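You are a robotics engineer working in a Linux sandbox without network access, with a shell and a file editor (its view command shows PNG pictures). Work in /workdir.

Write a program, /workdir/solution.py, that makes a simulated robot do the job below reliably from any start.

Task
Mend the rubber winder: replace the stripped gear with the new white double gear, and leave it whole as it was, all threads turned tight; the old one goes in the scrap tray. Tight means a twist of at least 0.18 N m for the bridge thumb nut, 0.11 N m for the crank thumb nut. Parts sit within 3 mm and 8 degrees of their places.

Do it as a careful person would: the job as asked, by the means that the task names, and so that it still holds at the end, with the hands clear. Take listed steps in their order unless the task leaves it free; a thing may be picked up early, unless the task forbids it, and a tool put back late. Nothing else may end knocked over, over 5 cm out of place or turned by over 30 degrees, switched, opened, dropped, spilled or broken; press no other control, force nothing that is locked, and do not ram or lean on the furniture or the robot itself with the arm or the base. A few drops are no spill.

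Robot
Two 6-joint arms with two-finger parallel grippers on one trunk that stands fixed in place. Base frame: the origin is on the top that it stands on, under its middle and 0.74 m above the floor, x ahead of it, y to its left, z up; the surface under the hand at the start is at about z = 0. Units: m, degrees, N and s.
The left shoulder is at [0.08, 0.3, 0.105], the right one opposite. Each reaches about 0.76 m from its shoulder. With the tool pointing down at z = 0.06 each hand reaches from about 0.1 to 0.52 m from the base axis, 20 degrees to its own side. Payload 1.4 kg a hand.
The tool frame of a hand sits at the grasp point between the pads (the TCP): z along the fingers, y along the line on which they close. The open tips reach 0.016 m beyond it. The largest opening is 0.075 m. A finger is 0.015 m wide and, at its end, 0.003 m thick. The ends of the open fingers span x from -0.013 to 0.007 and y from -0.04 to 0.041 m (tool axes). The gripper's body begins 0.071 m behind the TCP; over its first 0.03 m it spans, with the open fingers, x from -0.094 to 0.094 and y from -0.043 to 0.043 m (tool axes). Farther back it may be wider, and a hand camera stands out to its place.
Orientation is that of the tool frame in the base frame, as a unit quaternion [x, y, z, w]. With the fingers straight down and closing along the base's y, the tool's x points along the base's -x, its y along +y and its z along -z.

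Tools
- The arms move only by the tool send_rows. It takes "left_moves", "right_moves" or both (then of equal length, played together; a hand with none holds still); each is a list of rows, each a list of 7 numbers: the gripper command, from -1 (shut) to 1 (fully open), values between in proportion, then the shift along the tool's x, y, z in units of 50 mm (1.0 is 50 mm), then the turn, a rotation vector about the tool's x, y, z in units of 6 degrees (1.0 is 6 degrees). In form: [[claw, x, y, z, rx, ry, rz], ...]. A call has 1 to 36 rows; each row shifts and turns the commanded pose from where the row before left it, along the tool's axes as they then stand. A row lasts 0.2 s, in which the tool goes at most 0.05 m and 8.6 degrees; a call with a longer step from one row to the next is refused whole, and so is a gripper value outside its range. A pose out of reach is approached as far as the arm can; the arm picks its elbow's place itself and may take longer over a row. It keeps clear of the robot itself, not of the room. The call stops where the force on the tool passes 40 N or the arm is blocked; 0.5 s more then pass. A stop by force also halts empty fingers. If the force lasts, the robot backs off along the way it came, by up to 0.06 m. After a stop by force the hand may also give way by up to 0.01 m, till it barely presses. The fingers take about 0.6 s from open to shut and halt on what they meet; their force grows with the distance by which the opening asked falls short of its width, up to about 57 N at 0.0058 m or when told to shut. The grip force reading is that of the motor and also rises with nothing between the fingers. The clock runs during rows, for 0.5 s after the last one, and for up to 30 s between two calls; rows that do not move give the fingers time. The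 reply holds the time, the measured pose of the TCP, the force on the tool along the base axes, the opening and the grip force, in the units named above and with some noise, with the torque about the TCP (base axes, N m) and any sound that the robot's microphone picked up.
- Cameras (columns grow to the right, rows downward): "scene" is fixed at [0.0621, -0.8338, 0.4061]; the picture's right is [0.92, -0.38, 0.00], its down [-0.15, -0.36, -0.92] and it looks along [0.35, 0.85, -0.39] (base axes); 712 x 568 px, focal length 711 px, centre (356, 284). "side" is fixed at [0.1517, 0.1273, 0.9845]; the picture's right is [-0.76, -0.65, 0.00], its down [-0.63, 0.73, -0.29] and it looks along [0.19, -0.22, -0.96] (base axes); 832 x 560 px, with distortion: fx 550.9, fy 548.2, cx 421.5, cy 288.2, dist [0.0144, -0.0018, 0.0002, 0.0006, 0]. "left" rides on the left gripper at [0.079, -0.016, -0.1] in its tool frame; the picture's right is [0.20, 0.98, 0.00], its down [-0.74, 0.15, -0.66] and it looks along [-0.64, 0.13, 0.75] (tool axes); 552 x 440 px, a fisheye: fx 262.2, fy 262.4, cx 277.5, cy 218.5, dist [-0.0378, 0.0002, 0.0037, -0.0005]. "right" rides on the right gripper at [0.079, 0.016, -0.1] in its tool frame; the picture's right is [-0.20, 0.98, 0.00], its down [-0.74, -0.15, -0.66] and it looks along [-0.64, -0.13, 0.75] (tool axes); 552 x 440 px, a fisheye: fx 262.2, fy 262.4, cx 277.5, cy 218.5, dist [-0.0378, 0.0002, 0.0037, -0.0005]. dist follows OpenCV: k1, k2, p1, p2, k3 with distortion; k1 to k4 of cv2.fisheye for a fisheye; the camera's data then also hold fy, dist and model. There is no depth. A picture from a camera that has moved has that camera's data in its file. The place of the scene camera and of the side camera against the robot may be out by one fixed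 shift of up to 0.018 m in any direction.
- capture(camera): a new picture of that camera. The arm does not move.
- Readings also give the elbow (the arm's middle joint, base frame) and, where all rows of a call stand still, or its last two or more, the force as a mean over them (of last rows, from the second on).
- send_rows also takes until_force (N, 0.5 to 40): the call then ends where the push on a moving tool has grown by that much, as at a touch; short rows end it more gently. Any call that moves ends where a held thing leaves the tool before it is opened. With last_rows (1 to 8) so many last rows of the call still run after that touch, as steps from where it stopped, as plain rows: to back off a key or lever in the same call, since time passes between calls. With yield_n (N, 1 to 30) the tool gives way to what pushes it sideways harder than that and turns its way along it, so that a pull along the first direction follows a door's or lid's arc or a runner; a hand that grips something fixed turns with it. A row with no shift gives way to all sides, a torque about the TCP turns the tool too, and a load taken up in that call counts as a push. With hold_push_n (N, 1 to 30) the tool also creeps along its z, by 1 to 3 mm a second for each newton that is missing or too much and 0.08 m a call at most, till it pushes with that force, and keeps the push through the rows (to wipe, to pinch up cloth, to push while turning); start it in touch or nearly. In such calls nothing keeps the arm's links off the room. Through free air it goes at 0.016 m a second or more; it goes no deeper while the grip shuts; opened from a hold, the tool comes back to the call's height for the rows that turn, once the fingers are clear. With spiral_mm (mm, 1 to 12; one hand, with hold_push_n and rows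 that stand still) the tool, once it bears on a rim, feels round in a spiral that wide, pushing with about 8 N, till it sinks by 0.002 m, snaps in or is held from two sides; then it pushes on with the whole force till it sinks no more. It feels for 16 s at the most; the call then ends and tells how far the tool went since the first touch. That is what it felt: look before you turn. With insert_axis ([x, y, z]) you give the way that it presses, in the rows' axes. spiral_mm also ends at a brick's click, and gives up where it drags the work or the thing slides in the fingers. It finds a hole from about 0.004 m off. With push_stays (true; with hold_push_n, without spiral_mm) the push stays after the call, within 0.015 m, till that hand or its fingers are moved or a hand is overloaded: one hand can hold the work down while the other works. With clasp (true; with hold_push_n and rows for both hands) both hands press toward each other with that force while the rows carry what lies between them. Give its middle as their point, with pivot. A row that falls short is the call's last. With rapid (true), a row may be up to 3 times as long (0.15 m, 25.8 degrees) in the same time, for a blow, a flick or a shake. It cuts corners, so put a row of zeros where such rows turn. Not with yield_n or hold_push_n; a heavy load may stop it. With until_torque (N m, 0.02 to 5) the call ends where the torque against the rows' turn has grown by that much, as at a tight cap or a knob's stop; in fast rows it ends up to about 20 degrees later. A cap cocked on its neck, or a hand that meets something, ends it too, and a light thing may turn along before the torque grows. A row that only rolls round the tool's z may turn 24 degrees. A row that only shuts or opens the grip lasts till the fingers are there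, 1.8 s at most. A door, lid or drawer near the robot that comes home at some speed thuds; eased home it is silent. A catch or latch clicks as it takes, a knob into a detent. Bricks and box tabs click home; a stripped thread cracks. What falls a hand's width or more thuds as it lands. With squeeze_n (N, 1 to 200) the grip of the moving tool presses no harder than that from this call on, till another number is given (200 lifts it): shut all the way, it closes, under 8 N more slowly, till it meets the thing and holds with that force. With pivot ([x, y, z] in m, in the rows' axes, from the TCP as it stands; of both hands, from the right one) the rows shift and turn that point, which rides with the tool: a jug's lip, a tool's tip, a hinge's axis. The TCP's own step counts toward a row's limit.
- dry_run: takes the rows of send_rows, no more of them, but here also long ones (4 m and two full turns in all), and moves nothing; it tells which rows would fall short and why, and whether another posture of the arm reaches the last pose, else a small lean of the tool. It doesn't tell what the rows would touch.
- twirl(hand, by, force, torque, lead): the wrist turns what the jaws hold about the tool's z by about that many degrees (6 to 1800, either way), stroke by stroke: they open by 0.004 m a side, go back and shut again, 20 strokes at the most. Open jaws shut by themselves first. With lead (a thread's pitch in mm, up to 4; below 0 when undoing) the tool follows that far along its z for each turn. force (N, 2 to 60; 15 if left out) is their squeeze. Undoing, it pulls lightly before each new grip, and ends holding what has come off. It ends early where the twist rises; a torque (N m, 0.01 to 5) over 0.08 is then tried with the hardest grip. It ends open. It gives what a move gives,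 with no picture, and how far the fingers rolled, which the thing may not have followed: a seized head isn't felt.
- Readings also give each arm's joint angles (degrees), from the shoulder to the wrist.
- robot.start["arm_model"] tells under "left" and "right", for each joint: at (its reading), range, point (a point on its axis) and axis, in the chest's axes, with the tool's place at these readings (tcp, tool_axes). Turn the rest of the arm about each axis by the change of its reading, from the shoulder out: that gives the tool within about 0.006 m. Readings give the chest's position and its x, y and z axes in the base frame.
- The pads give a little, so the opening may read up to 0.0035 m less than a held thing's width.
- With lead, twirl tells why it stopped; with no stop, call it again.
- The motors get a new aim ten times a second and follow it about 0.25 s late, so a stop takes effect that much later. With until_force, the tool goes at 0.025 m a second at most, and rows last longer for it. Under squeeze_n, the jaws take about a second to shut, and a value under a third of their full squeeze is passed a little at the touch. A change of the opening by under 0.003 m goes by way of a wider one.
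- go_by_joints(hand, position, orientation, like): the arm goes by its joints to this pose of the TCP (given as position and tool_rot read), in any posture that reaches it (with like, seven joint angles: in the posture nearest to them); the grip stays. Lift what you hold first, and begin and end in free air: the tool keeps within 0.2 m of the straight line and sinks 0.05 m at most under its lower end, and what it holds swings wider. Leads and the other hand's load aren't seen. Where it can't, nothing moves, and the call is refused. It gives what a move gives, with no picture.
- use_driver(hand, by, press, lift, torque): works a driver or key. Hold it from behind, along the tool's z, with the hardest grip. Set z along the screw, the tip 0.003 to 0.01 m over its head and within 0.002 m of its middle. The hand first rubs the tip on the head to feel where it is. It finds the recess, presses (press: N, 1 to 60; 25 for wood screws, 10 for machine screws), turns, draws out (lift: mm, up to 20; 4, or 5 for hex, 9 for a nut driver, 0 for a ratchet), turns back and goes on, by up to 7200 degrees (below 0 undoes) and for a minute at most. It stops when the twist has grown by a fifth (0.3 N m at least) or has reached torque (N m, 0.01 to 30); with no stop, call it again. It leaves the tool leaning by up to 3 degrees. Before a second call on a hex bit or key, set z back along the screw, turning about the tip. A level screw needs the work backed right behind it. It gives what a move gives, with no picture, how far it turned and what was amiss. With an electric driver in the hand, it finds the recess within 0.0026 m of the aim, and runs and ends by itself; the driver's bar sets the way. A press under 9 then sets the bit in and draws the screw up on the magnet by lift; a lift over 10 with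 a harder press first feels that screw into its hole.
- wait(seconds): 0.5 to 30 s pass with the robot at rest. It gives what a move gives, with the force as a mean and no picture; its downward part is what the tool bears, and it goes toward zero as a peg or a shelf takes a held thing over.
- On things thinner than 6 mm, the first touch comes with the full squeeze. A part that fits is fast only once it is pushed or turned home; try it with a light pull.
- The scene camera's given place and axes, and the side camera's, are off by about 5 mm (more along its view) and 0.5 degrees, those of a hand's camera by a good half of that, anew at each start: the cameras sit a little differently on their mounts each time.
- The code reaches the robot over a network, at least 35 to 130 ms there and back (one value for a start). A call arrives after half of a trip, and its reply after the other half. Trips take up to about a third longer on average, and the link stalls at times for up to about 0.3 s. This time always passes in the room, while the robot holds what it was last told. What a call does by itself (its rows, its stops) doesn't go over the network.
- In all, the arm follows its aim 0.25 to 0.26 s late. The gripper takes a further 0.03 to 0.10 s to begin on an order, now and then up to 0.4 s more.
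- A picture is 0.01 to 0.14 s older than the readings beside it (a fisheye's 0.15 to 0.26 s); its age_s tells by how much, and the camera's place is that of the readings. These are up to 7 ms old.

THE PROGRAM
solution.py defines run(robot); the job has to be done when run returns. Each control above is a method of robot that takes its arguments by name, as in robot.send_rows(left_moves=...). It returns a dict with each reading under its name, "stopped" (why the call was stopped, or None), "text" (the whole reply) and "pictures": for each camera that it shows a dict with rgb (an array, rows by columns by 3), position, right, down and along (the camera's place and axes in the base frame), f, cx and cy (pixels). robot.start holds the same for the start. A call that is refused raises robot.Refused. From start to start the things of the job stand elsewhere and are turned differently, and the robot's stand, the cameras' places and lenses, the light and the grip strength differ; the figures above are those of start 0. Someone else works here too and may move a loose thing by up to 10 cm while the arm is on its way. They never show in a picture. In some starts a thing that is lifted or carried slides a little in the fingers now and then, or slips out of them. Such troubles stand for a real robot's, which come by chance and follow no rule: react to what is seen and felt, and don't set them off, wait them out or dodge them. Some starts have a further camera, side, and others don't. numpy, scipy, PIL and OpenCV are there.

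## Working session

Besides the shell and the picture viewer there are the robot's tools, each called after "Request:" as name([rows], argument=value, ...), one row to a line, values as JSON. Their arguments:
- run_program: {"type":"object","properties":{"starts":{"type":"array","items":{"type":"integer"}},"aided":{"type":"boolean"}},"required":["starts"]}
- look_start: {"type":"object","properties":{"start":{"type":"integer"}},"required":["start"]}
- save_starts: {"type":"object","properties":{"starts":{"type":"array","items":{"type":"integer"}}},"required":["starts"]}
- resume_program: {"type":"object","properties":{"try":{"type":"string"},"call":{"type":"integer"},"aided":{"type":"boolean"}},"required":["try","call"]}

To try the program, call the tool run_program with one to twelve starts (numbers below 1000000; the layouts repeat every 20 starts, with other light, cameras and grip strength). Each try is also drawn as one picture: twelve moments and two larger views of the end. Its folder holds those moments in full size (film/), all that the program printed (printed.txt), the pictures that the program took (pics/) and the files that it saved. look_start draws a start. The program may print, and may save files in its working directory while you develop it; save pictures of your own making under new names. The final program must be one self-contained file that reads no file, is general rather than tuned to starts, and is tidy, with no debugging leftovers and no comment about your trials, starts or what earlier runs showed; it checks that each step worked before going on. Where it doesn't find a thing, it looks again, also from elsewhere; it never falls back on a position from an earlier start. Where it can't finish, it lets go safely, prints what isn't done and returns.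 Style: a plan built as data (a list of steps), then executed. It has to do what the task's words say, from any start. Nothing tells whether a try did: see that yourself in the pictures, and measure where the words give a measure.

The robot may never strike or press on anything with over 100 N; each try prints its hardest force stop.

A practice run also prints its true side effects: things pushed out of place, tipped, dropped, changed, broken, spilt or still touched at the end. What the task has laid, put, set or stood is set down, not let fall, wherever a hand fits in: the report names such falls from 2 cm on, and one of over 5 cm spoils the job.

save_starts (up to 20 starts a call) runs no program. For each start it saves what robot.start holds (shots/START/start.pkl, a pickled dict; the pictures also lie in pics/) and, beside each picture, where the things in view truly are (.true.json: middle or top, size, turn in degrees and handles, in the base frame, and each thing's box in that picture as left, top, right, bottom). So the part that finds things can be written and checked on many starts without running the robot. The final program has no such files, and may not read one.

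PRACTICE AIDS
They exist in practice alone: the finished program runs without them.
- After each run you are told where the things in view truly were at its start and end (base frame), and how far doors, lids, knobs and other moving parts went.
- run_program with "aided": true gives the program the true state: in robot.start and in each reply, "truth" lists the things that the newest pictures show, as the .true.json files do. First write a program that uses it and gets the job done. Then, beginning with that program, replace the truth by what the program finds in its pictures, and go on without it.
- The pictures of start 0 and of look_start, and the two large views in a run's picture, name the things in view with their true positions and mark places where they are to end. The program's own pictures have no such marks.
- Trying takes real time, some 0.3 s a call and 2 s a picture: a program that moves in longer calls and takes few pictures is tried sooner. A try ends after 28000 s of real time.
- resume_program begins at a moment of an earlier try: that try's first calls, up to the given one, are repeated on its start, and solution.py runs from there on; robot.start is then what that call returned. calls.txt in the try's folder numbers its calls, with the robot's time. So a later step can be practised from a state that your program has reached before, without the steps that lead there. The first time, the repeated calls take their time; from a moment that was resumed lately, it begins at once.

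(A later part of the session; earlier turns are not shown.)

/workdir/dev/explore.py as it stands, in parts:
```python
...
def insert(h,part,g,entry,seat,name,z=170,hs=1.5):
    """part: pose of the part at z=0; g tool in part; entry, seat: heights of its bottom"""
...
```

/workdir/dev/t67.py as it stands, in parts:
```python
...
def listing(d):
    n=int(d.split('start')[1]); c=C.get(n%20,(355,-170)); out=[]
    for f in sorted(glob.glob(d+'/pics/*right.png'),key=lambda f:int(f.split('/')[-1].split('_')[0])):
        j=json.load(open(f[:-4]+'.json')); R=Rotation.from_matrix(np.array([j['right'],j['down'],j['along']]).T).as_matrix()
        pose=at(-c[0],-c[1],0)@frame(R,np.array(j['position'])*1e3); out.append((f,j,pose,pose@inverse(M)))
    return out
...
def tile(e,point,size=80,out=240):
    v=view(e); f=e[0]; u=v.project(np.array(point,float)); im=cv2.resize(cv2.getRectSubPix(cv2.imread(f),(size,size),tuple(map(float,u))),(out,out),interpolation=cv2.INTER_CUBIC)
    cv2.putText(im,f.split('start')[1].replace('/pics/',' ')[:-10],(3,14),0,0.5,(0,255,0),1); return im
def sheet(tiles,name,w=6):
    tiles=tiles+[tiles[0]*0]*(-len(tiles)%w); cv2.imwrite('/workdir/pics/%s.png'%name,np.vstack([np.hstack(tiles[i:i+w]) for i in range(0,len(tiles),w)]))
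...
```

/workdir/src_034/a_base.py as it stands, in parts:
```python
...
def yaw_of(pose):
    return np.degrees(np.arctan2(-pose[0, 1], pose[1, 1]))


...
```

Request:
run_program(starts=[281,282,283,285,287,288,289,293,294,295,298,299], aided=false)

```text
start 281: the program ran to its end; ended at 1484 s after 678 calls; force stops 0; side effects: none; picture: runs/034_start281/film.png
truly, at the start (base frame, m): pinion middle [0.355, -0.02, 0.068], turned -90.0 degrees; white double gear middle [0.328, -0.324, 0.019], turned -54.0 degrees; drive gear middle [0.355, -0.1, 0.082], turned -90.0 degrees; gear bridge middle [0.355, -0.071, 0.086], turned -90.0 degrees; crank middle [0.355, -0.074, 0.115], turned -90.0 degrees; bridge thumb nut middle [0.355, 0.006, 0.096], turned -90.0 degrees; bridge thumb nut middle [0.355, -0.148, 0.096], turned -90.0 degrees; crank thumb nut middle [0.355, -0.1, 0.123], turned -90.0 degrees; stripped gear middle [0.355, -0.06, 0.063], turned -90.0 degrees; scrap tray top [0.325, 0.26, 0.013], turned -90.0 degrees; scrap tray middle [0.325, 0.26, 0.022], turned -90.0 degrees; winder frame middle [0.355, -0.07, 0.071], turned -90.0 degrees; winder board middle [0.395, -0.07, 0.014], turned -90.0 degrees; ring weight middle [0.335, -0.61, 0.01], turned -90.0 degrees; ring weight middle [0.27, -0.61, 0.01], turned -90.0 degrees; winder leaflet middle [0.685, -0.07, 0.133], turned -90.0 degrees
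truly, at the end (base frame, m): pinion middle [0.355, -0.019, 0.068], turned -116.0 degrees; white double gear middle [0.355, -0.059, 0.063], turned 25.0 degrees; drive gear middle [0.355, -0.1, 0.082], turned -92.0 degrees; gear bridge middle [0.355, -0.07, 0.086], turned -90.0 degrees; crank middle [0.356, -0.074, 0.115], turned -92.0 degrees; bridge thumb nut middle [0.355, 0.006, 0.096], turned 18.0 degrees; bridge thumb nut middle [0.355, -0.148, 0.096], turned 5.0 degrees; crank thumb nut middle [0.355, -0.1, 0.123], turned -62.0 degrees; stripped gear middle [0.325, 0.26, 0.023], turned -37.0 degrees; scrap tray top [0.325, 0.26, 0.013], turned -90.0 degrees; scrap tray middle [0.325, 0.26, 0.022], turned -90.0 degrees; ring weight middle [0.27, -0.61, 0.01], turned -90.0 degrees; ring weight middle [0.335, -0.61, 0.01], turned -90.0 degrees; bare wing panel middle [0.139, -0.595, 0.014], turned 90.0 degrees; ring weight middle [0.27, -0.675, 0.01], turned -90.0 degrees; ring weight middle [0.335, -0.675, 0.01], turned -90.0 degrees
The winder is mended, and the stripped gear is in the scrap tray.

start 282: the program ran to its end; ended at 1371 s after 641 calls; force stops 0; side effects: none; picture: runs/034_start282/film.png
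truly, at the start (base frame, m): pinion middle [0.305, -0.12, 0.068], turned -90.0 degrees; white double gear middle [0.303, -0.381, 0.019], turned -56.0 degrees; drive gear middle [0.305, -0.2, 0.082], turned -90.0 degrees; gear bridge middle [0.305, -0.171, 0.086], turned -90.0 degrees; crank middle [0.305, -0.174, 0.115], turned -90.0 degrees; bridge thumb nut middle [0.305, -0.094, 0.096], turned -90.0 degrees; bridge thumb nut middle [0.305, -0.248, 0.096], turned -90.0 degrees; crank thumb nut middle [0.305, -0.2, 0.123], turned -90.0 degrees; stripped gear middle [0.305, -0.16, 0.063], turned -90.0 degrees; scrap tray top [0.275, 0.16, 0.013], turned -90.0 degrees; winder board middle [0.345, -0.17, 0.014], turned -90.0 degrees; winder frame middle [0.305, -0.17, 0.071], turned -90.0 degrees; scrap tray middle [0.275, 0.16, 0.022], turned -90.0 degrees; winder leaflet middle [0.635, -0.17, 0.133], turned -90.0 degrees; packing board middle [0.31, -0.075, -0.217], turned -90.0 degrees; ring weight middle [0.285, -0.71, 0.01], turned -90.0 degrees
truly, at the end (base frame, m): pinion middle [0.305, -0.12, 0.068], turned -90.0 degrees; white double gear middle [0.305, -0.16, 0.063], turned 18.0 degrees; drive gear middle [0.305, -0.2, 0.082], turned -90.0 degrees; gear bridge middle [0.305, -0.171, 0.086], turned -90.0 degrees; crank middle [0.305, -0.174, 0.115], turned -90.0 degrees; bridge thumb nut middle [0.305, -0.094, 0.096], turned 4.0 degrees; bridge thumb nut middle [0.305, -0.248, 0.096], turned 100.0 degrees; crank thumb nut middle [0.305, -0.2, 0.123], turned 50.0 degrees; stripped gear middle [0.273, 0.157, 0.023], turned -55.0 degrees; scrap tray top [0.275, 0.16, 0.013], turned -90.0 degrees; winder frame middle [0.305, -0.17, 0.071], turned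 -90.0 degrees; scrap tray middle [0.275, 0.16, 0.022], turned -90.0 degrees; winder board middle [0.345, -0.17, 0.014], turned -90.0 degrees; ring weight middle [0.285, -0.71, 0.01], turned -90.0 degrees; ring weight middle [0.22, -0.71, 0.01], turned -90.0 degrees; bare wing panel middle [0.089, -0.695, 0.014], turned 90.0 degrees
The winder is mended, and the stripped gear is in the scrap tray.

start 283: the program ran to its end; ended at 1414 s after 676 calls; force stops 0; side effects: none; picture: runs/034_start283/film.png
truly, at the start (base frame, m): pinion middle [0.355, -0.12, 0.068], turned -90.0 degrees; white double gear middle [0.228, -0.278, 0.019], turned 159.0 degrees; drive gear middle [0.355, -0.2, 0.082], turned -90.0 degrees; gear bridge middle [0.355, -0.171, 0.086], turned -90.0 degrees; crank middle [0.355, -0.174, 0.115], turned -90.0 degrees; bridge thumb nut middle [0.355, -0.094, 0.096], turned -90.0 degrees; bridge thumb nut middle [0.355, -0.248, 0.096], turned -90.0 degrees; crank thumb nut middle [0.355, -0.2, 0.123], turned -90.0 degrees; stripped gear middle [0.355, -0.16, 0.063], turned -90.0 degrees; scrap tray top [0.325, 0.16, 0.013], turned -90.0 degrees; winder frame middle [0.355, -0.17, 0.071], turned -90.0 degrees; winder board middle [0.395, -0.17, 0.014], turned -90.0 degrees; scrap tray middle [0.325, 0.16, 0.022], turned -90.0 degrees; winder leaflet middle [0.685, -0.17, 0.133], turned -90.0 degrees; ring weight middle [0.335, -0.71, 0.01], turned -90.0 degrees
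truly, at the end (base frame, m): pinion middle [0.355, -0.12, 0.068], turned -143.0 degrees; white double gear middle [0.354, -0.16, 0.063], turned 177.0 degrees; drive gear middle [0.355, -0.2, 0.082], turned -94.0 degrees; gear bridge middle [0.354, -0.171, 0.086], turned -90.0 degrees; crank middle [0.356, -0.174, 0.115], turned -94.0 degrees; bridge thumb nut middle [0.354, -0.094, 0.096], turned 76.0 degrees; bridge thumb nut middle [0.355, -0.248, 0.096], turned 51.0 degrees; crank thumb nut middle [0.355, -0.2, 0.123], turned 104.0 degrees; stripped gear middle [0.324, 0.158, 0.023], turned -118.0 degrees; scrap tray top [0.325, 0.16, 0.013], turned -90.0 degrees; winder frame middle [0.355, -0.17, 0.071], turned -90.0 degrees; scrap tray middle [0.325, 0.16, 0.022], turned -90.0 degrees; winder board middle [0.395, -0.17, 0.014], turned -90.0 degrees; ring weight middle [0.335, -0.71, 0.01], turned -90.0 degrees; ring weight middle [0.27, -0.71, 0.01], turned -90.0 degrees; bare wing panel middle [0.139, -0.695, 0.014], turned 90.0 degrees
Trouble: the right arm halted: stopped in row 15 (right hand): the held thing left the tool; the commanded pose is now the measured one.
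The winder is mended, and the stripped gear is in the scrap tray.

start 285: the program ran to its end; ended at 1504 s after 723 calls; force stops 0; side effects: none; picture: runs/034_start285/film.png
truly, at the start (base frame, m): pinion middle [0.355, -0.12, 0.068], turned -90.0 degrees; white double gear middle [0.249, -0.399, 0.019], turned -125.0 degrees; drive gear middle [0.355, -0.2, 0.082], turned -90.0 degrees; gear bridge middle [0.355, -0.171, 0.086], turned -90.0 degrees; crank middle [0.355, -0.174, 0.115], turned -90.0 degrees; bridge thumb nut middle [0.355, -0.094, 0.096], turned -90.0 degrees; bridge thumb nut middle [0.355, -0.248, 0.096], turned -90.0 degrees; crank thumb nut middle [0.355, -0.2, 0.123], turned -90.0 degrees; stripped gear middle [0.355, -0.16, 0.063], turned -90.0 degrees; scrap tray top [0.325, 0.16, 0.013], turned -90.0 degrees; winder frame middle [0.355, -0.17, 0.071], turned -90.0 degrees; winder board middle [0.395, -0.17, 0.014], turned -90.0 degrees; scrap tray middle [0.325, 0.16, 0.022], turned -90.0 degrees; winder leaflet middle [0.685, -0.17, 0.133], turned -90.0 degrees; ring weight middle [0.335, -0.71, 0.01], turned -90.0 degrees; ring weight middle [0.27, -0.71, 0.01], turned -90.0 degrees
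truly, at the end (base frame, m): pinion middle [0.355, -0.12, 0.068], turned -90.0 degrees; white double gear middle [0.354, -0.16, 0.063], turned -18.0 degrees; drive gear middle [0.354, -0.2, 0.082], turned -90.0 degrees; gear bridge middle [0.355, -0.171, 0.086], turned -90.0 degrees; crank middle [0.354, -0.174, 0.115], turned -90.0 degrees; bridge thumb nut middle [0.355, -0.094, 0.096], turned 7.0 degrees; bridge thumb nut middle [0.354, -0.248, 0.096], turned 79.0 degrees; crank thumb nut middle [0.354, -0.2, 0.123], turned 29.0 degrees; stripped gear middle [0.324, 0.158, 0.023], turned -116.0 degrees; scrap tray top [0.325, 0.16, 0.013], turned -90.0 degrees; winder frame middle [0.355, -0.17, 0.071], turned -90.0 degrees; scrap tray middle [0.325, 0.16, 0.022], turned -90.0 degrees; winder board middle [0.395, -0.17, 0.014], turned -90.0 degrees; ring weight middle [0.335, -0.71, 0.01], turned -90.0 degrees; ring weight middle [0.27, -0.71, 0.01], turned -90.0 degrees; bare wing panel middle [0.139, -0.695, 0.014], turned 90.0 degrees
Trouble: the bridge has slipped out.
The winder is mended, and the stripped gear is in the scrap tray.

start 287: the program ran to its end; ended at 1381 s after 666 calls; force stops 0; side effects: none; picture: runs/034_start287/film.png
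truly, at the start (base frame, m): pinion middle [0.355, -0.12, 0.068], turned -90.0 degrees; white double gear middle [0.287, -0.331, 0.019], turned 16.0 degrees; drive gear middle [0.355, -0.2, 0.082], turned -90.0 degrees; gear bridge middle [0.355, -0.171, 0.086], turned -90.0 degrees; crank middle [0.355, -0.174, 0.115], turned -90.0 degrees; bridge thumb nut middle [0.355, -0.094, 0.096], turned -90.0 degrees; bridge thumb nut middle [0.355, -0.248, 0.096], turned -90.0 degrees; crank thumb nut middle [0.355, -0.2, 0.123], turned -90.0 degrees; stripped gear middle [0.355, -0.16, 0.063], turned -90.0 degrees; scrap tray top [0.325, 0.16, 0.013], turned -90.0 degrees; winder frame middle [0.355, -0.17, 0.071], turned -90.0 degrees; winder board middle [0.395, -0.17, 0.014], turned -90.0 degrees; scrap tray middle [0.325, 0.16, 0.022], turned -90.0 degrees; winder leaflet middle [0.685, -0.17, 0.133], turned -90.0 degrees; ring weight middle [0.335, -0.71, 0.01], turned -90.0 degrees
truly, at the end (base frame, m): pinion middle [0.355, -0.12, 0.068], turned -98.0 degrees; white double gear middle [0.355, -0.16, 0.063], turned 94.0 degrees; drive gear middle [0.355, -0.2, 0.082], turned -92.0 degrees; gear bridge middle [0.355, -0.171, 0.086], turned -90.0 degrees; crank middle [0.356, -0.174, 0.115], turned -92.0 degrees; bridge thumb nut middle [0.355, -0.094, 0.096], turned 35.0 degrees; bridge thumb nut middle [0.355, -0.248, 0.096], turned 68.0 degrees; crank thumb nut middle [0.355, -0.2, 0.123], turned 42.0 degrees; stripped gear middle [0.325, 0.16, 0.023], turned -118.0 degrees; scrap tray top [0.325, 0.16, 0.013], turned -90.0 degrees; winder frame middle [0.355, -0.17, 0.071], turned -90.0 degrees; scrap tray middle [0.325, 0.16, 0.022], turned -90.0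 degrees; winder board middle [0.395, -0.17, 0.014], turned -90.0 degrees; ring weight middle [0.335, -0.71, 0.01], turned -90.0 degrees; ring weight middle [0.27, -0.71, 0.01], turned -90.0 degrees; bare wing panel middle [0.139, -0.695, 0.014], turned 90.0 degrees
The winder is mended, and the stripped gear is in the scrap tray.

start 288: the program ran to its end; ended at 1490 s after 705 calls; force stops 0; side effects: none; picture: runs/034_start288/film.png
truly, at the start (base frame, m): pinion middle [0.355, -0.12, 0.068], turned -90.0 degrees; white double gear middle [0.23, -0.365, 0.019], turned -125.0 degrees; drive gear middle [0.355, -0.2, 0.082], turned -90.0 degrees; gear bridge middle [0.355, -0.171, 0.086], turned -90.0 degrees; crank middle [0.355, -0.174, 0.115], turned -90.0 degrees; bridge thumb nut middle [0.355, -0.094, 0.096], turned -90.0 degrees; bridge thumb nut middle [0.355, -0.248, 0.096], turned -90.0 degrees; crank thumb nut middle [0.355, -0.2, 0.123], turned -90.0 degrees; stripped gear middle [0.355, -0.16, 0.063], turned -90.0 degrees; scrap tray top [0.325, 0.16, 0.013], turned -90.0 degrees; winder frame middle [0.355, -0.17, 0.071], turned -90.0 degrees; winder board middle [0.395, -0.17, 0.014], turned -90.0 degrees; scrap tray middle [0.325, 0.16, 0.022], turned -90.0 degrees; winder leaflet middle [0.688, -0.176, 0.133], turned -90.0 degrees; ring weight middle [0.335, -0.71, 0.01], turned -90.0 degrees; ring weight middle [0.27, -0.71, 0.01], turned -90.0 degrees
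truly, at the end (base frame, m): pinion middle [0.356, -0.12, 0.068], turned -90.0 degrees; white double gear middle [0.356, -0.16, 0.063], turned -88.0 degrees; drive gear middle [0.355, -0.2, 0.082], turned -92.0 degrees; gear bridge middle [0.356, -0.171, 0.086], turned -90.0 degrees; crank middle [0.357, -0.174, 0.115], turned -92.0 degrees; bridge thumb nut middle [0.356, -0.094, 0.096], turned 28.0 degrees; bridge thumb nut middle [0.355, -0.248, 0.096], turned 52.0 degrees; crank thumb nut middle [0.355, -0.2, 0.123], turned -11.0 degrees; stripped gear middle [0.324, 0.161, 0.023], turned -118.0 degrees; scrap tray top [0.325, 0.16, 0.013], turned -90.0 degrees; winder frame middle [0.355, -0.17, 0.071], turned -90.0 degrees; scrap tray middle [0.325, 0.16, 0.022], turned -90.0 degrees; winder board middle [0.395, -0.17, 0.014], turned -90.0 degrees; ring weight middle [0.335, -0.71, 0.01], turned -90.0 degrees; ring weight middle [0.27, -0.71, 0.01], turned -90.0 degrees; bare wing panel middle [0.139, -0.695, 0.014], turned 90.0 degrees
Trouble: the spacer is not where it was.
Trouble: the bridge does not go onto its pin.
Trouble: the right arm halted: stopped in row 14 (right hand): the held thing left the tool; the commanded pose is now the measured one.
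The winder is mended, and the stripped gear is in the scrap tray.

start 289: the program ran to its end; ended at 1585 s after 743 calls; force stops 0; side effects: none; picture: runs/034_start289/film.png
truly, at the start (base frame, m): pinion middle [0.355, -0.17, 0.068], turned -90.0 degrees; white double gear middle [0.326, -0.377, 0.019], turned 69.0 degrees; drive gear middle [0.355, -0.25, 0.082], turned -90.0 degrees; gear bridge middle [0.355, -0.221, 0.086], turned -90.0 degrees; crank middle [0.355, -0.224, 0.115], turned -90.0 degrees; bridge thumb nut middle [0.355, -0.144, 0.096], turned -90.0 degrees; bridge thumb nut middle [0.355, -0.298, 0.096], turned -90.0 degrees; crank thumb nut middle [0.355, -0.25, 0.123], turned -90.0 degrees; stripped gear middle [0.355, -0.21, 0.063], turned -90.0 degrees; scrap tray top [0.325, 0.11, 0.013], turned -90.0 degrees; winder frame middle [0.355, -0.22, 0.071], turned -90.0 degrees; winder board middle [0.395, -0.22, 0.014], turned -90.0 degrees; scrap tray middle [0.325, 0.11, 0.022], turned -90.0 degrees; winder leaflet middle [0.685, -0.22, 0.133], turned -90.0 degrees
truly, at the end (base frame, m): pinion middle [0.355, -0.17, 0.068], turned -90.0 degrees; white double gear middle [0.355, -0.21, 0.063], turned 164.0 degrees; drive gear middle [0.355, -0.25, 0.082], turned -91.0 degrees; spacer collar middle [0.355, -0.21, 0.078], turned -88.0 degrees; gear bridge middle [0.355, -0.221, 0.086], turned -90.0 degrees; crank middle [0.355, -0.224, 0.115], turned -91.0 degrees; bridge thumb nut middle [0.355, -0.144, 0.096], turned 19.0 degrees; bridge thumb nut middle [0.355, -0.298, 0.096], turned 50.0 degrees; crank thumb nut middle [0.355, -0.25, 0.123], turned 40.0 degrees; stripped gear middle [0.326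, 0.109, 0.023], turned -89.0 degrees; scrap tray top [0.325, 0.11, 0.013], turned -90.0 degrees; winder frame middle [0.355, -0.22, 0.071], turned -90.0 degrees; winder board middle [0.395, -0.22, 0.014], turned -90.0 degrees; scrap tray middle [0.325, 0.11, 0.022], turned -90.0 degrees; ring weight middle [0.335, -0.76, 0.01], turned -90.0 degrees; ring weight middle [0.27, -0.76, 0.01], turned -90.0 degrees
Trouble: the bridge does not go onto its pin.
Trouble: the left nut is not where it was.
Trouble: the right arm halted: stopped in row 16 (right hand): the held thing left the tool; the commanded pose is now the measured one.
The winder is mended, and the stripped gear is in the scrap tray.

start 293: the program ran to its end; ended at 1417 s after 669 calls; force stops 0; side effects: none; picture: runs/034_start293/film.png
truly, at the start (base frame, m): pinion middle [0.355, -0.12, 0.068], turned -90.0 degrees; white double gear middle [0.226, -0.324, 0.019], turned 76.0 degrees; drive gear middle [0.355, -0.2, 0.082], turned -90.0 degrees; spacer collar middle [0.355, -0.16, 0.078], turned -90.0 degrees; gear bridge middle [0.355, -0.171, 0.086], turned -90.0 degrees; crank middle [0.355, -0.174, 0.115], turned -90.0 degrees; bridge thumb nut middle [0.355, -0.094, 0.096], turned -90.0 degrees; bridge thumb nut middle [0.355, -0.248, 0.096], turned -90.0 degrees; crank thumb nut middle [0.355, -0.2, 0.123], turned -90.0 degrees; stripped gear middle [0.355, -0.16, 0.063], turned -90.0 degrees; scrap tray top [0.325, 0.16, 0.013], turned -90.0 degrees; winder frame middle [0.355, -0.17, 0.071], turned -90.0 degrees; winder board middle [0.395, -0.17, 0.014], turned -90.0 degrees; scrap tray middle [0.325, 0.16, 0.022], turned -90.0 degrees; winder leaflet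 middle [0.687, -0.143, 0.133], turned -89.0 degrees; ring weight middle [0.335, -0.71, 0.01], turned -90.0 degrees
truly, at the end (base frame, m): pinion middle [0.355, -0.12, 0.068], turned -90.0 degrees; white double gear middle [0.355, -0.16, 0.063], turned -162.0 degrees; drive gear middle [0.355, -0.2, 0.082], turned -89.0 degrees; spacer collar middle [0.355, -0.16, 0.078], turned -91.0 degrees; gear bridge middle [0.354, -0.172, 0.086], turned -90.0 degrees; crank middle [0.354, -0.174, 0.115], turned -89.0 degrees; bridge thumb nut middle [0.355, -0.094, 0.096], turned 4.0 degrees; bridge thumb nut middle [0.355, -0.248, 0.096], turned 112.0 degrees; crank thumb nut middle [0.355, -0.2, 0.123], turned -45.0 degrees; stripped gear middle [0.326, 0.159, 0.023], turned -119.0 degrees; scrap tray top [0.325, 0.16, 0.013], turned -90.0 degrees; winder frame middle [0.355, -0.17, 0.071], turned -90.0 degrees; scrap tray middle [0.325, 0.16, 0.022], turned -90.0 degrees; winder board middle [0.395, -0.17, 0.014], turned -90.0 degrees; ring weight middle [0.27, -0.71, 0.01], turned -90.0 degrees; ring weight middle [0.335, -0.71, 0.01], turned -90.0 degrees
The winder is mended, and the stripped gear is in the scrap tray.

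start 294: the program ran to its end; ended at 1489 s after 673 calls; force stops 0; side effects: none; picture: runs/034_start294/film.png
truly, at the start (base frame, m): pinion middle [0.355, -0.12, 0.068], turned -90.0 degrees; white double gear middle [0.263, -0.35, 0.019], turned 12.0 degrees; drive gear middle [0.355, -0.2, 0.082], turned -90.0 degrees; gear bridge middle [0.355, -0.171, 0.086], turned -90.0 degrees; crank middle [0.355, -0.174, 0.115], turned -90.0 degrees; bridge thumb nut middle [0.355, -0.094, 0.096], turned -90.0 degrees; bridge thumb nut middle [0.355, -0.248, 0.096], turned -90.0 degrees; crank thumb nut middle [0.355, -0.2, 0.123], turned -90.0 degrees; stripped gear middle [0.355, -0.16, 0.063], turned -90.0 degrees; scrap tray top [0.325, 0.16, 0.013], turned -90.0 degrees; winder frame middle [0.355, -0.17, 0.071], turned -90.0 degrees; winder board middle [0.395, -0.17, 0.014], turned -90.0 degrees; scrap tray middle [0.325, 0.16, 0.022], turned -90.0 degrees; winder leaflet middle [0.685, -0.17, 0.133], turned -90.0 degrees; ring weight middle [0.335, -0.71, 0.01], turned -90.0 degrees; ring weight middle [0.27, -0.71, 0.01], turned -90.0 degrees
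truly, at the end (base frame, m): pinion middle [0.355, -0.12, 0.068], turned -91.0 degrees; white double gear middle [0.355, -0.16, 0.063], turned 92.0 degrees; drive gear middle [0.355, -0.2, 0.082], turned -91.0 degrees; gear bridge middle [0.355, -0.171, 0.086], turned -90.0 degrees; crank middle [0.356, -0.174, 0.115], turned -91.0 degrees; bridge thumb nut middle [0.355, -0.094, 0.096], turned 8.0 degrees; bridge thumb nut middle [0.355, -0.248, 0.096], turned 79.0 degrees; crank thumb nut middle [0.355, -0.2, 0.123], turned -16.0 degrees; stripped gear middle [0.324, 0.158, 0.023], turned -119.0 degrees; scrap tray top [0.325, 0.16, 0.013], turned -90.0 degrees; winder frame middle [0.355, -0.17, 0.071], turned -90.0 degrees; scrap tray middle [0.325, 0.16, 0.022], turned -90.0 degrees; winder board middle [0.395, -0.17, 0.014], turned -90.0 degrees; ring weight middle [0.335, -0.71, 0.01], turned -90.0 degrees; ring weight middle [0.27, -0.71, 0.01], turned -90.0 degrees; bare wing panel middle [0.139, -0.695, 0.014], turned 90.0 degrees
The winder is mended, and the stripped gear is in the scrap tray.

start 295: the program ran to its end; ended at 1495 s after 708 calls; force stops 0; side effects: none; picture: runs/034_start295/film.png
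truly, at the start (base frame, m): pinion middle [0.305, -0.02, 0.068], turned -90.0 degrees; white double gear middle [0.307, -0.319, 0.019], turned -168.0 degrees; drive gear middle [0.305, -0.1, 0.082], turned -90.0 degrees; gear bridge middle [0.305, -0.071, 0.086], turned -90.0 degrees; crank middle [0.305, -0.074, 0.115], turned -90.0 degrees; bridge thumb nut middle [0.305, 0.006, 0.096], turned -90.0 degrees; bridge thumb nut middle [0.305, -0.148, 0.096], turned -90.0 degrees; crank thumb nut middle [0.305, -0.1, 0.123], turned -90.0 degrees; stripped gear middle [0.305, -0.06, 0.063], turned -90.0 degrees; scrap tray top [0.275, 0.26, 0.013], turned -90.0 degrees; scrap tray middle [0.275, 0.26, 0.022], turned -90.0 degrees; winder board middle [0.345, -0.07, 0.014], turned -90.0 degrees; winder frame middle [0.305, -0.07, 0.071], turned -90.0 degrees; winder leaflet middle [0.635, -0.07, 0.133], turned -90.0 degrees; ring weight middle [0.285, -0.61, 0.01], turned -90.0 degrees; ring weight middle [0.22, -0.61, 0.01], turned -90.0 degrees
truly, at the end (base frame, m): pinion middle [0.305, -0.02, 0.068], turned -142.0 degrees; white double gear middle [0.305, -0.06, 0.063], turned -75.0 degrees; drive gear middle [0.305, -0.1, 0.082], turned -94.0 degrees; gear bridge middle [0.305, -0.071, 0.086], turned -90.0 degrees; crank middle [0.307, -0.074, 0.115], turned -94.0 degrees; bridge thumb nut middle [0.305, 0.006, 0.096], turned -18.0 degrees; bridge thumb nut middle [0.305, -0.148, 0.096], turned 46.0 degrees; crank thumb nut middle [0.305, -0.1, 0.123], turned 3.0 degrees; stripped gear middle [0.272, 0.26, 0.023], turned -28.0 degrees; scrap tray top [0.275, 0.26, 0.013], turned -90.0 degrees; scrap tray middle [0.275, 0.26, 0.022], turned -90.0 degrees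; ring weight middle [0.285, -0.61, 0.01], turned -90.0 degrees; ring weight middle [0.22, -0.61, 0.01], turned -90.0 degrees; ring weight middle [0.285, -0.675, 0.01], turned -90.0 degrees; ring weight middle [0.22, -0.675, 0.01], turned -90.0 degrees; winder frame middle [0.305, -0.07, 0.071], turned -90.0 degrees
Trouble: the drive gear does not go onto its pin.
The winder is mended, and the stripped gear is in the scrap tray.

start 298: the program ran to its end; ended at 1471 s after 684 calls; force stops 0; side effects: none; picture: runs/034_start298/film.png
truly, at the start (base frame, m): pinion middle [0.355, -0.12, 0.068], turned -90.0 degrees; white double gear middle [0.242, -0.216, 0.019], turned -95.0 degrees; drive gear middle [0.355, -0.2, 0.082], turned -90.0 degrees; gear bridge middle [0.355, -0.171, 0.086], turned -90.0 degrees; crank middle [0.355, -0.174, 0.115], turned -90.0 degrees; bridge thumb nut middle [0.355, -0.094, 0.096], turned -90.0 degrees; bridge thumb nut middle [0.355, -0.248, 0.096], turned -90.0 degrees; crank thumb nut middle [0.355, -0.2, 0.123], turned -90.0 degrees; stripped gear middle [0.355, -0.16, 0.063], turned -90.0 degrees; scrap tray top [0.325, 0.16, 0.013], turned -90.0 degrees; winder frame middle [0.355, -0.17, 0.071], turned -90.0 degrees; winder board middle [0.395, -0.17, 0.014], turned -90.0 degrees; scrap tray middle [0.325, 0.16, 0.022], turned -90.0 degrees; winder leaflet middle [0.685, -0.17, 0.133], turned -90.0 degrees; ring weight middle [0.335, -0.71, 0.01], turned -90.0 degrees
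truly, at the end (base frame, m): pinion middle [0.355, -0.12, 0.068], turned -91.0 degrees; white double gear middle [0.355, -0.16, 0.063], turned -52.0 degrees; drive gear middle [0.355, -0.2, 0.082], turned -91.0 degrees; gear bridge middle [0.355, -0.172, 0.086], turned -90.0 degrees; crank middle [0.356, -0.174, 0.115], turned -91.0 degrees; bridge thumb nut middle [0.355, -0.094, 0.096], turned 34.0 degrees; bridge thumb nut middle [0.355, -0.248, 0.096], turned 103.0 degrees; crank thumb nut middle [0.355, -0.2, 0.123], turned 44.0 degrees; stripped gear middle [0.325, 0.157, 0.023], turned -118.0 degrees; scrap tray top [0.325, 0.16, 0.013], turned -90.0 degrees; winder frame middle [0.355, -0.17, 0.071], turned -90.0 degrees; scrap tray middle [0.325, 0.16, 0.022], turned -90.0 degrees; winder board middle [0.395, -0.17, 0.014], turned -90.0 degrees; ring weight middle [0.335, -0.71, 0.01], turned -90.0 degrees; ring weight middle [0.27, -0.71, 0.01], turned -90.0 degrees; bare wing panel middle [0.139, -0.695, 0.014], turned 90.0 degrees
Trouble: the drive gear is not where it was.
Trouble: the bridge does not go onto its pin.
The winder is mended, and the stripped gear is in the scrap tray.

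start 299: the program ran to its end; ended at 1427 s after 694 calls; force stops 0; side effects: none; picture: runs/034_start299/film.png
truly, at the start (base frame, m): pinion middle [0.355, -0.02, 0.068], turned -90.0 degrees; white double gear middle [0.28, -0.248, 0.019], turned -109.0 degrees; drive gear middle [0.355, -0.1, 0.082], turned -90.0 degrees; gear bridge middle [0.355, -0.071, 0.086], turned -90.0 degrees; crank middle [0.355, -0.074, 0.115], turned -90.0 degrees; bridge thumb nut middle [0.355, 0.006, 0.096], turned -90.0 degrees; bridge thumb nut middle [0.355, -0.148, 0.096], turned -90.0 degrees; crank thumb nut middle [0.355, -0.1, 0.123], turned -90.0 degrees; stripped gear middle [0.355, -0.06, 0.063], turned -90.0 degrees; scrap tray top [0.325, 0.26, 0.013], turned -90.0 degrees; scrap tray middle [0.325, 0.26, 0.022], turned -90.0 degrees; winder frame middle [0.355, -0.07, 0.071], turned -90.0 degrees; winder board middle [0.395, -0.07, 0.014], turned -90.0 degrees; ring weight middle [0.335, -0.61, 0.01], turned -90.0 degrees; winder leaflet middle [0.685, -0.07, 0.133], turned -90.0 degrees; ring weight middle [0.27, -0.61, 0.01], turned -90.0 degrees
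truly, at the end (base frame, m): pinion middle [0.354, -0.02, 0.068], turned -90.0 degrees; white double gear middle [0.355, -0.06, 0.063], turned -52.0 degrees; drive gear middle [0.355, -0.1, 0.082], turned -91.0 degrees; gear bridge middle [0.355, -0.071, 0.086], turned -90.0 degrees; crank middle [0.356, -0.074, 0.115], turned -91.0 degrees; bridge thumb nut middle [0.355, 0.006, 0.096], turned 18.0 degrees; bridge thumb nut middle [0.355, -0.148, 0.096], turned 60.0 degrees; crank thumb nut middle [0.355, -0.1, 0.123], turned 61.0 degrees; stripped gear middle [0.324, 0.258, 0.023], turned -39.0 degrees; scrap tray top [0.325, 0.26, 0.013], turned -90.0 degrees; scrap tray middle [0.325, 0.26, 0.022], turned -90.0 degrees; ring weight middle [0.27, -0.61, 0.01], turned -90.0 degrees; ring weight middle [0.335, -0.61, 0.01], turned -90.0 degrees; bare wing panel middle [0.139, -0.595, 0.014], turned 90.0 degrees; ring weight middle [0.27, -0.675, 0.01], turned -90.0 degrees; ring weight middle [0.335, -0.675, 0.01], turned -90.0 degrees
Trouble: the drive gear does not go onto its pin.
Trouble: the right arm halted: a place is out of reach.
The winder is mended, and the stripped gear is in the scrap tray.
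```

```bash
cd /workdir; cmp solution.py sol_034.py && echo same; python dev/t67.py 034; ls -la pics/spacers_034.png; grep -nE "open\(|pickle|truth|imwrite|\.save\(" solution.py | head
```

```text
same
-rw-r--r-- 1 agent agent 1315070 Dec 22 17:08 pics/spacers_034.png
```

View /workdir/pics/spacers_034.png

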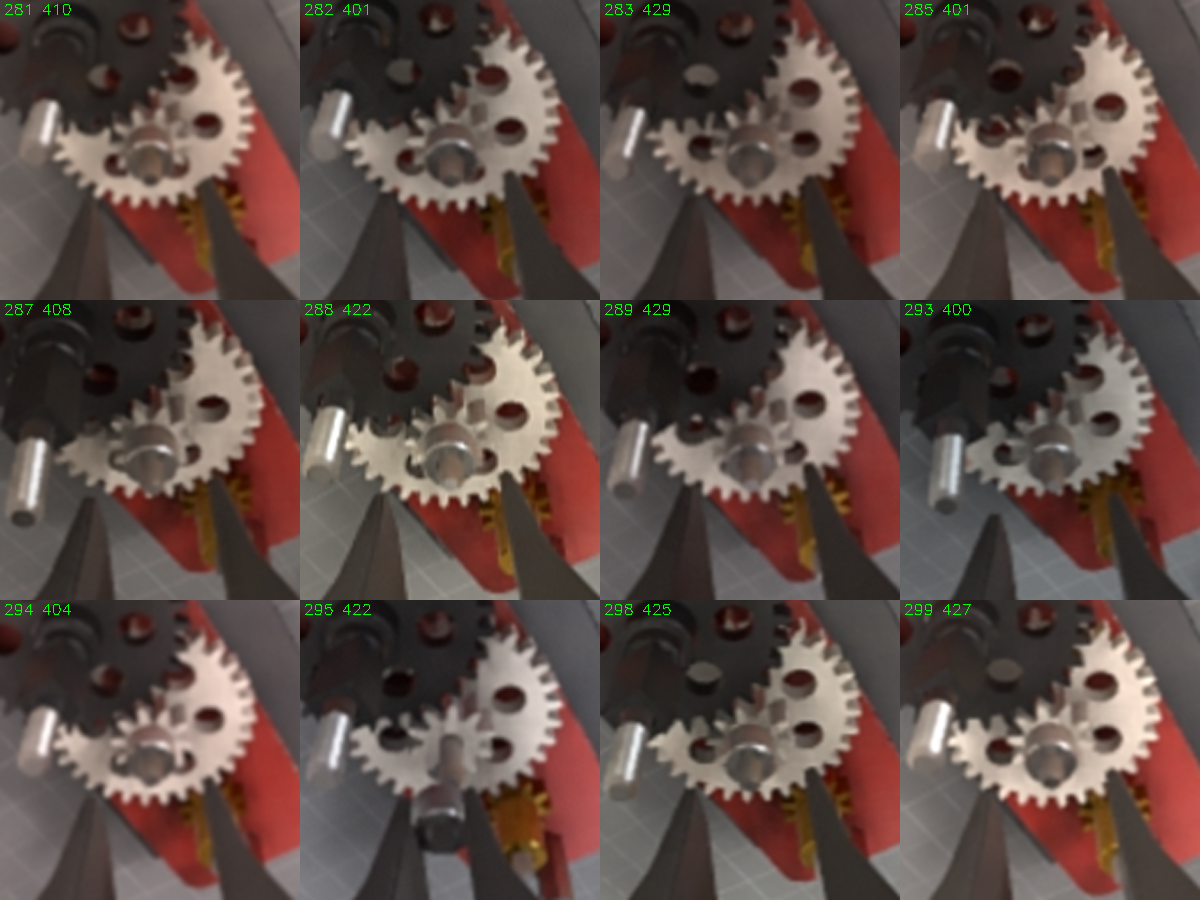

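```bash
cd /workdir; cat dev/t67.py; ls -d */*034*295* */*/*034*295* 2>/dev/null; ls
```

```text
import sys,glob,json,numpy as np,cv2
sys.path.insert(0,'/workdir')
from sol_029 import *
C={2:(305,-170),4:(305,-170),10:(305,-170),17:(305,-170),1:(355,-70),19:(355,-70),15:(305,-70),9:(355,-220),11:(355,-220)}
M=frame(Rotation.from_matrix(np.array([[-.2,.98,0],[-.74,-.15,-.66],[-.64,-.13,.75]]).T).as_matrix(),[79,16,-100])
def listing(d):
    n=int(d.split('start')[1]); c=C.get(n%20,(355,-170)); out=[]
    for f in sorted(glob.glob(d+'/pics/*right.png'),key=lambda f:int(f.split('/')[-1].split('_')[0])):
        j=json.load(open(f[:-4]+'.json')); R=Rotation.from_matrix(np.array([j['right'],j['down'],j['along']]).T).as_matrix()
        pose=at(-c[0],-c[1],0)@frame(R,np.array(j['position'])*1e3); out.append((f,j,pose,pose@inverse(M)))
    return out
def view(e):
    f,j,pose,_=e; v=View(dict(j,rgb=cv2.imread(f)[...,::-1])); p=v.fit_to_mat(pose,inverse(M)[:3,3]); v.pose=pose if p is None else p; return v
def tile(e,point,size=80,out=240):
    v=view(e); f=e[0]; u=v.project(np.array(point,float)); im=cv2.resize(cv2.getRectSubPix(cv2.imread(f),(size,size),tuple(map(float,u))),(out,out),interpolation=cv2.INTER_CUBIC)
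    cv2.putText(im,f.split('start')[1].replace('/pics/',' ')[:-10],(3,14),0,0.5,(0,255,0),1); return im
def sheet(tiles,name,w=6):
    tiles=tiles+[tiles[0]*0]*(-len(tiles)%w); cv2.imwrite('/workdir/pics/%s.png'%name,np.vstack([np.hstack(tiles[i:i+w]) for i in range(0,len(tiles),w)]))
if __name__=='__main__':
    tiles=[]
    for d in sorted(glob.glob('/workdir/runs/%s_start*'%sys.argv[1])):
        L=[e for e in listing(d) if np.linalg.norm(e[3][:2,3]-[0,9])<12 and 100<e[3][2,3]<130 and abs(yaw_of(e[3])-70)<9]
        tiles.append(tile(L[-1],[0,10,76],130,300))
    sheet(tiles,'spacers_'+sys.argv[1],4)
runs/034_start295
dev
pics
runs
shots
sol_027.py
sol_029.py
sol_032.py
sol_034.py
solution.py
src
src_017
src_020
src_023
src_024
src_026
src_027
src_028
src_029
src_032
src_034
start0
```

```bash
cd /workdir; cat runs/034_start295/printed.txt | tail -40; ls runs/034_start295/pics/*.png | sed 's#.*/##' | sort -n | awk -F_ '$1>=415 && $1<=470' | tr '\n' ' '; echo; sed -n 418,445p runs/034_start295/calls.txt | cut -c1-220
cat > dev/t99.py <<'E'
import sys
sys.path.insert(0,'/workdir/dev')
from t67 import *
L=[e for e in listing('/workdir/runs/034_start295') if 420<=int(e[0].split('/')[-1].split('_')[0])<=475]
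for e in L: print(e[0][-14:], e[3][:3,3].round(0), round(yaw_of(e[3])))
sheet([tile(e,[0,10,76],130,300) for e in L[:12]],'spacer_295_later',4)
E
python dev/t99.py
```

```text
Trouble: the drive gear does not go onto its pin.
The winder is mended, and the stripped gear is in the scrap tray.
415_right.png 418_right.png 420_right.png 422_right.png 425_right.png 427_right.png 429_right.png 432_right.png 436_right.png 439_right.png 441_right.png 444_right.png 446_right.png 448_right.png 450_right.png 456_right.png 458_right.png 460_right.png 463_right.png 466_right.png 469_right.png 
418 881.6 s send_rows
419 883.3 s send_rows
420 883.4 s capture
421 884.5 s go_by_joints
422 891.5 s send_rows
423 891.6 s capture
424 893.9 s send_rows
425 895.9 s send_rows
426 896.0 s capture
427 898.7 s send_rows
428 900.2 s send_rows
429 900.3 s capture
430 902.1 s send_rows
431 902.3 s capture
432 906.2 s send_rows
433 906.3 s capture
434 908.6 s send_rows
435 910.6 s send_rows
436 912.7 s send_rows
437 914.7 s send_rows
438 914.9 s capture
439 917.4 s send_rows
440 917.5 s capture
441 918.8 s send_rows
442 918.9 s capture
443 920.6 s send_rows
444 922.3 s send_rows
445 922.4 s capture
/420_right.png [  91. -221.   48.] 2
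/422_right.png [ -4.  18. 121.] 71
/425_right.png [ -5.  20. 120.] 70
/427_right.png [ -5.  20. 120.] 70
/429_right.png [ -4.  21. 105.] 70
/432_right.png [-5. 21. 95.] 71
/436_right.png [ -5.  21. 116.] 71
/439_right.png [ 100. -154.   54.] 12
/441_right.png [ 100. -155.   55.] 12
/444_right.png [  96. -156.   33.] 12
/446_right.png [  95. -156.   50.] 12
/448_right.png [ -6.   6. 152.] 90
/450_right.png [ -6.   6. 152.] 90
/456_right.png [ -6.   7. 152.] 90
/458_right.png [ -5.   7. 153.] 90
/460_right.png [ -4.   6. 153.] 90
/463_right.png [ -3.   9. 113.] 91
/466_right.png [-3.  9. 97.] 90
/469_right.png [ -3.  10. 119.] 91
/472_right.png [  54. -165.   47.] 13
/475_right.png [  53. -164.   48.] 13
```

View /workdir/pics/spacer_295_later.png

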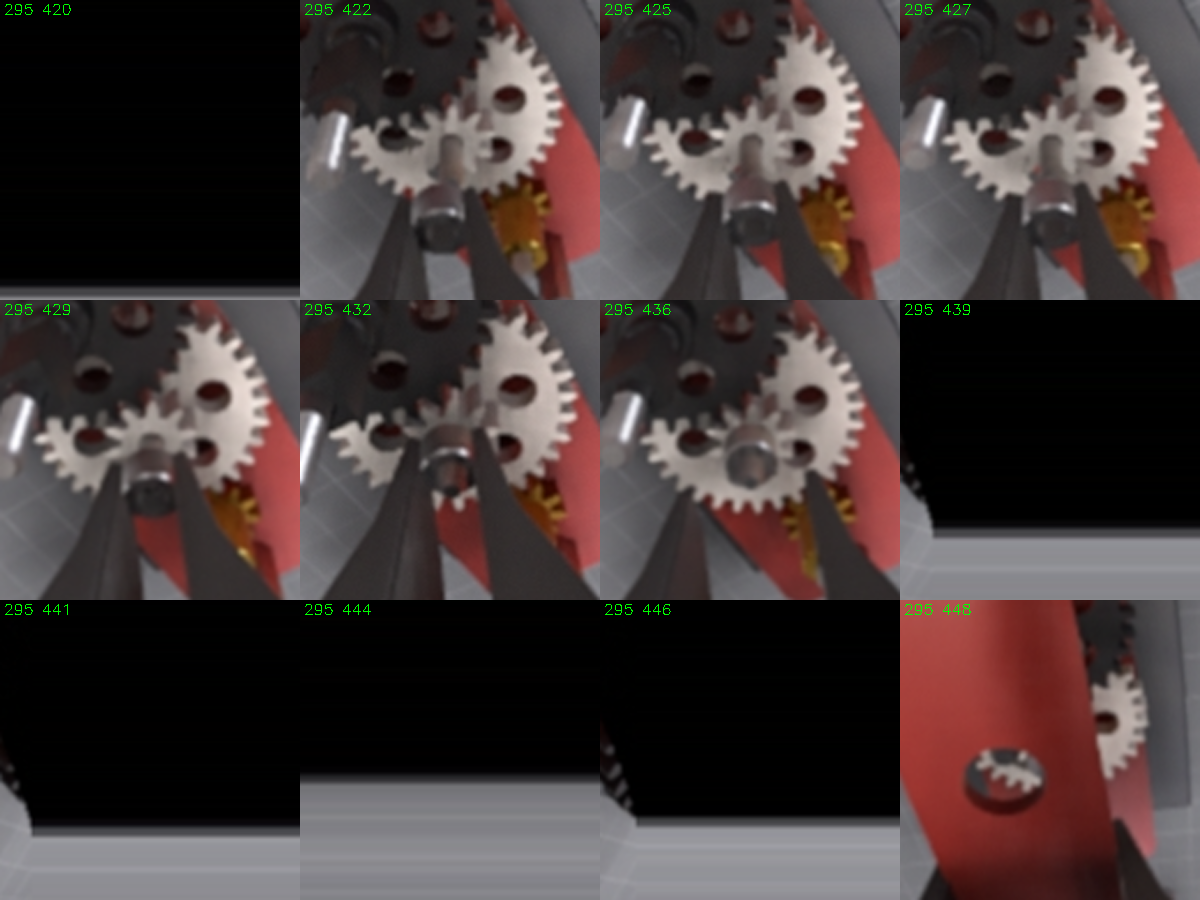

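```bash
cd /workdir; for d in runs/034_start*; do echo "== $d"; cat $d/printed.txt | cut -c1-200; done
```

```text
== runs/034_start281
The winder is mended, and the stripped gear is in the scrap tray.
== runs/034_start282
The winder is mended, and the stripped gear is in the scrap tray.
== runs/034_start283
Trouble: the right arm halted: stopped in row 15 (right hand): the held thing left the tool; the commanded pose is now the measured one.
The winder is mended, and the stripped gear is in the scrap tray.
== runs/034_start285
Trouble: the bridge has slipped out.
The winder is mended, and the stripped gear is in the scrap tray.
== runs/034_start287
The winder is mended, and the stripped gear is in the scrap tray.
== runs/034_start288
Trouble: the spacer is not where it was.
Trouble: the bridge does not go onto its pin.
Trouble: the right arm halted: stopped in row 14 (right hand): the held thing left the tool; the commanded pose is now the measured one.
The winder is mended, and the stripped gear is in the scrap tray.
== runs/034_start289
Trouble: the bridge does not go onto its pin.
Trouble: the left nut is not where it was.
Trouble: the right arm halted: stopped in row 16 (right hand): the held thing left the tool; the commanded pose is now the measured one.
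The winder is mended, and the stripped gear is in the scrap tray.
== runs/034_start293
The winder is mended, and the stripped gear is in the scrap tray.
== runs/034_start294
The winder is mended, and the stripped gear is in the scrap tray.
== runs/034_start295
Trouble: the drive gear does not go onto its pin.
The winder is mended, and the stripped gear is in the scrap tray.
== runs/034_start298
Trouble: the drive gear is not where it was.
Trouble: the bridge does not go onto its pin.
The winder is mended, and the stripped gear is in the scrap tray.
== runs/034_start299
Trouble: the drive gear does not go onto its pin.
Trouble: the right arm halted: a place is out of reach.
The winder is mended, and the stripped gear is in the scrap tray.
```

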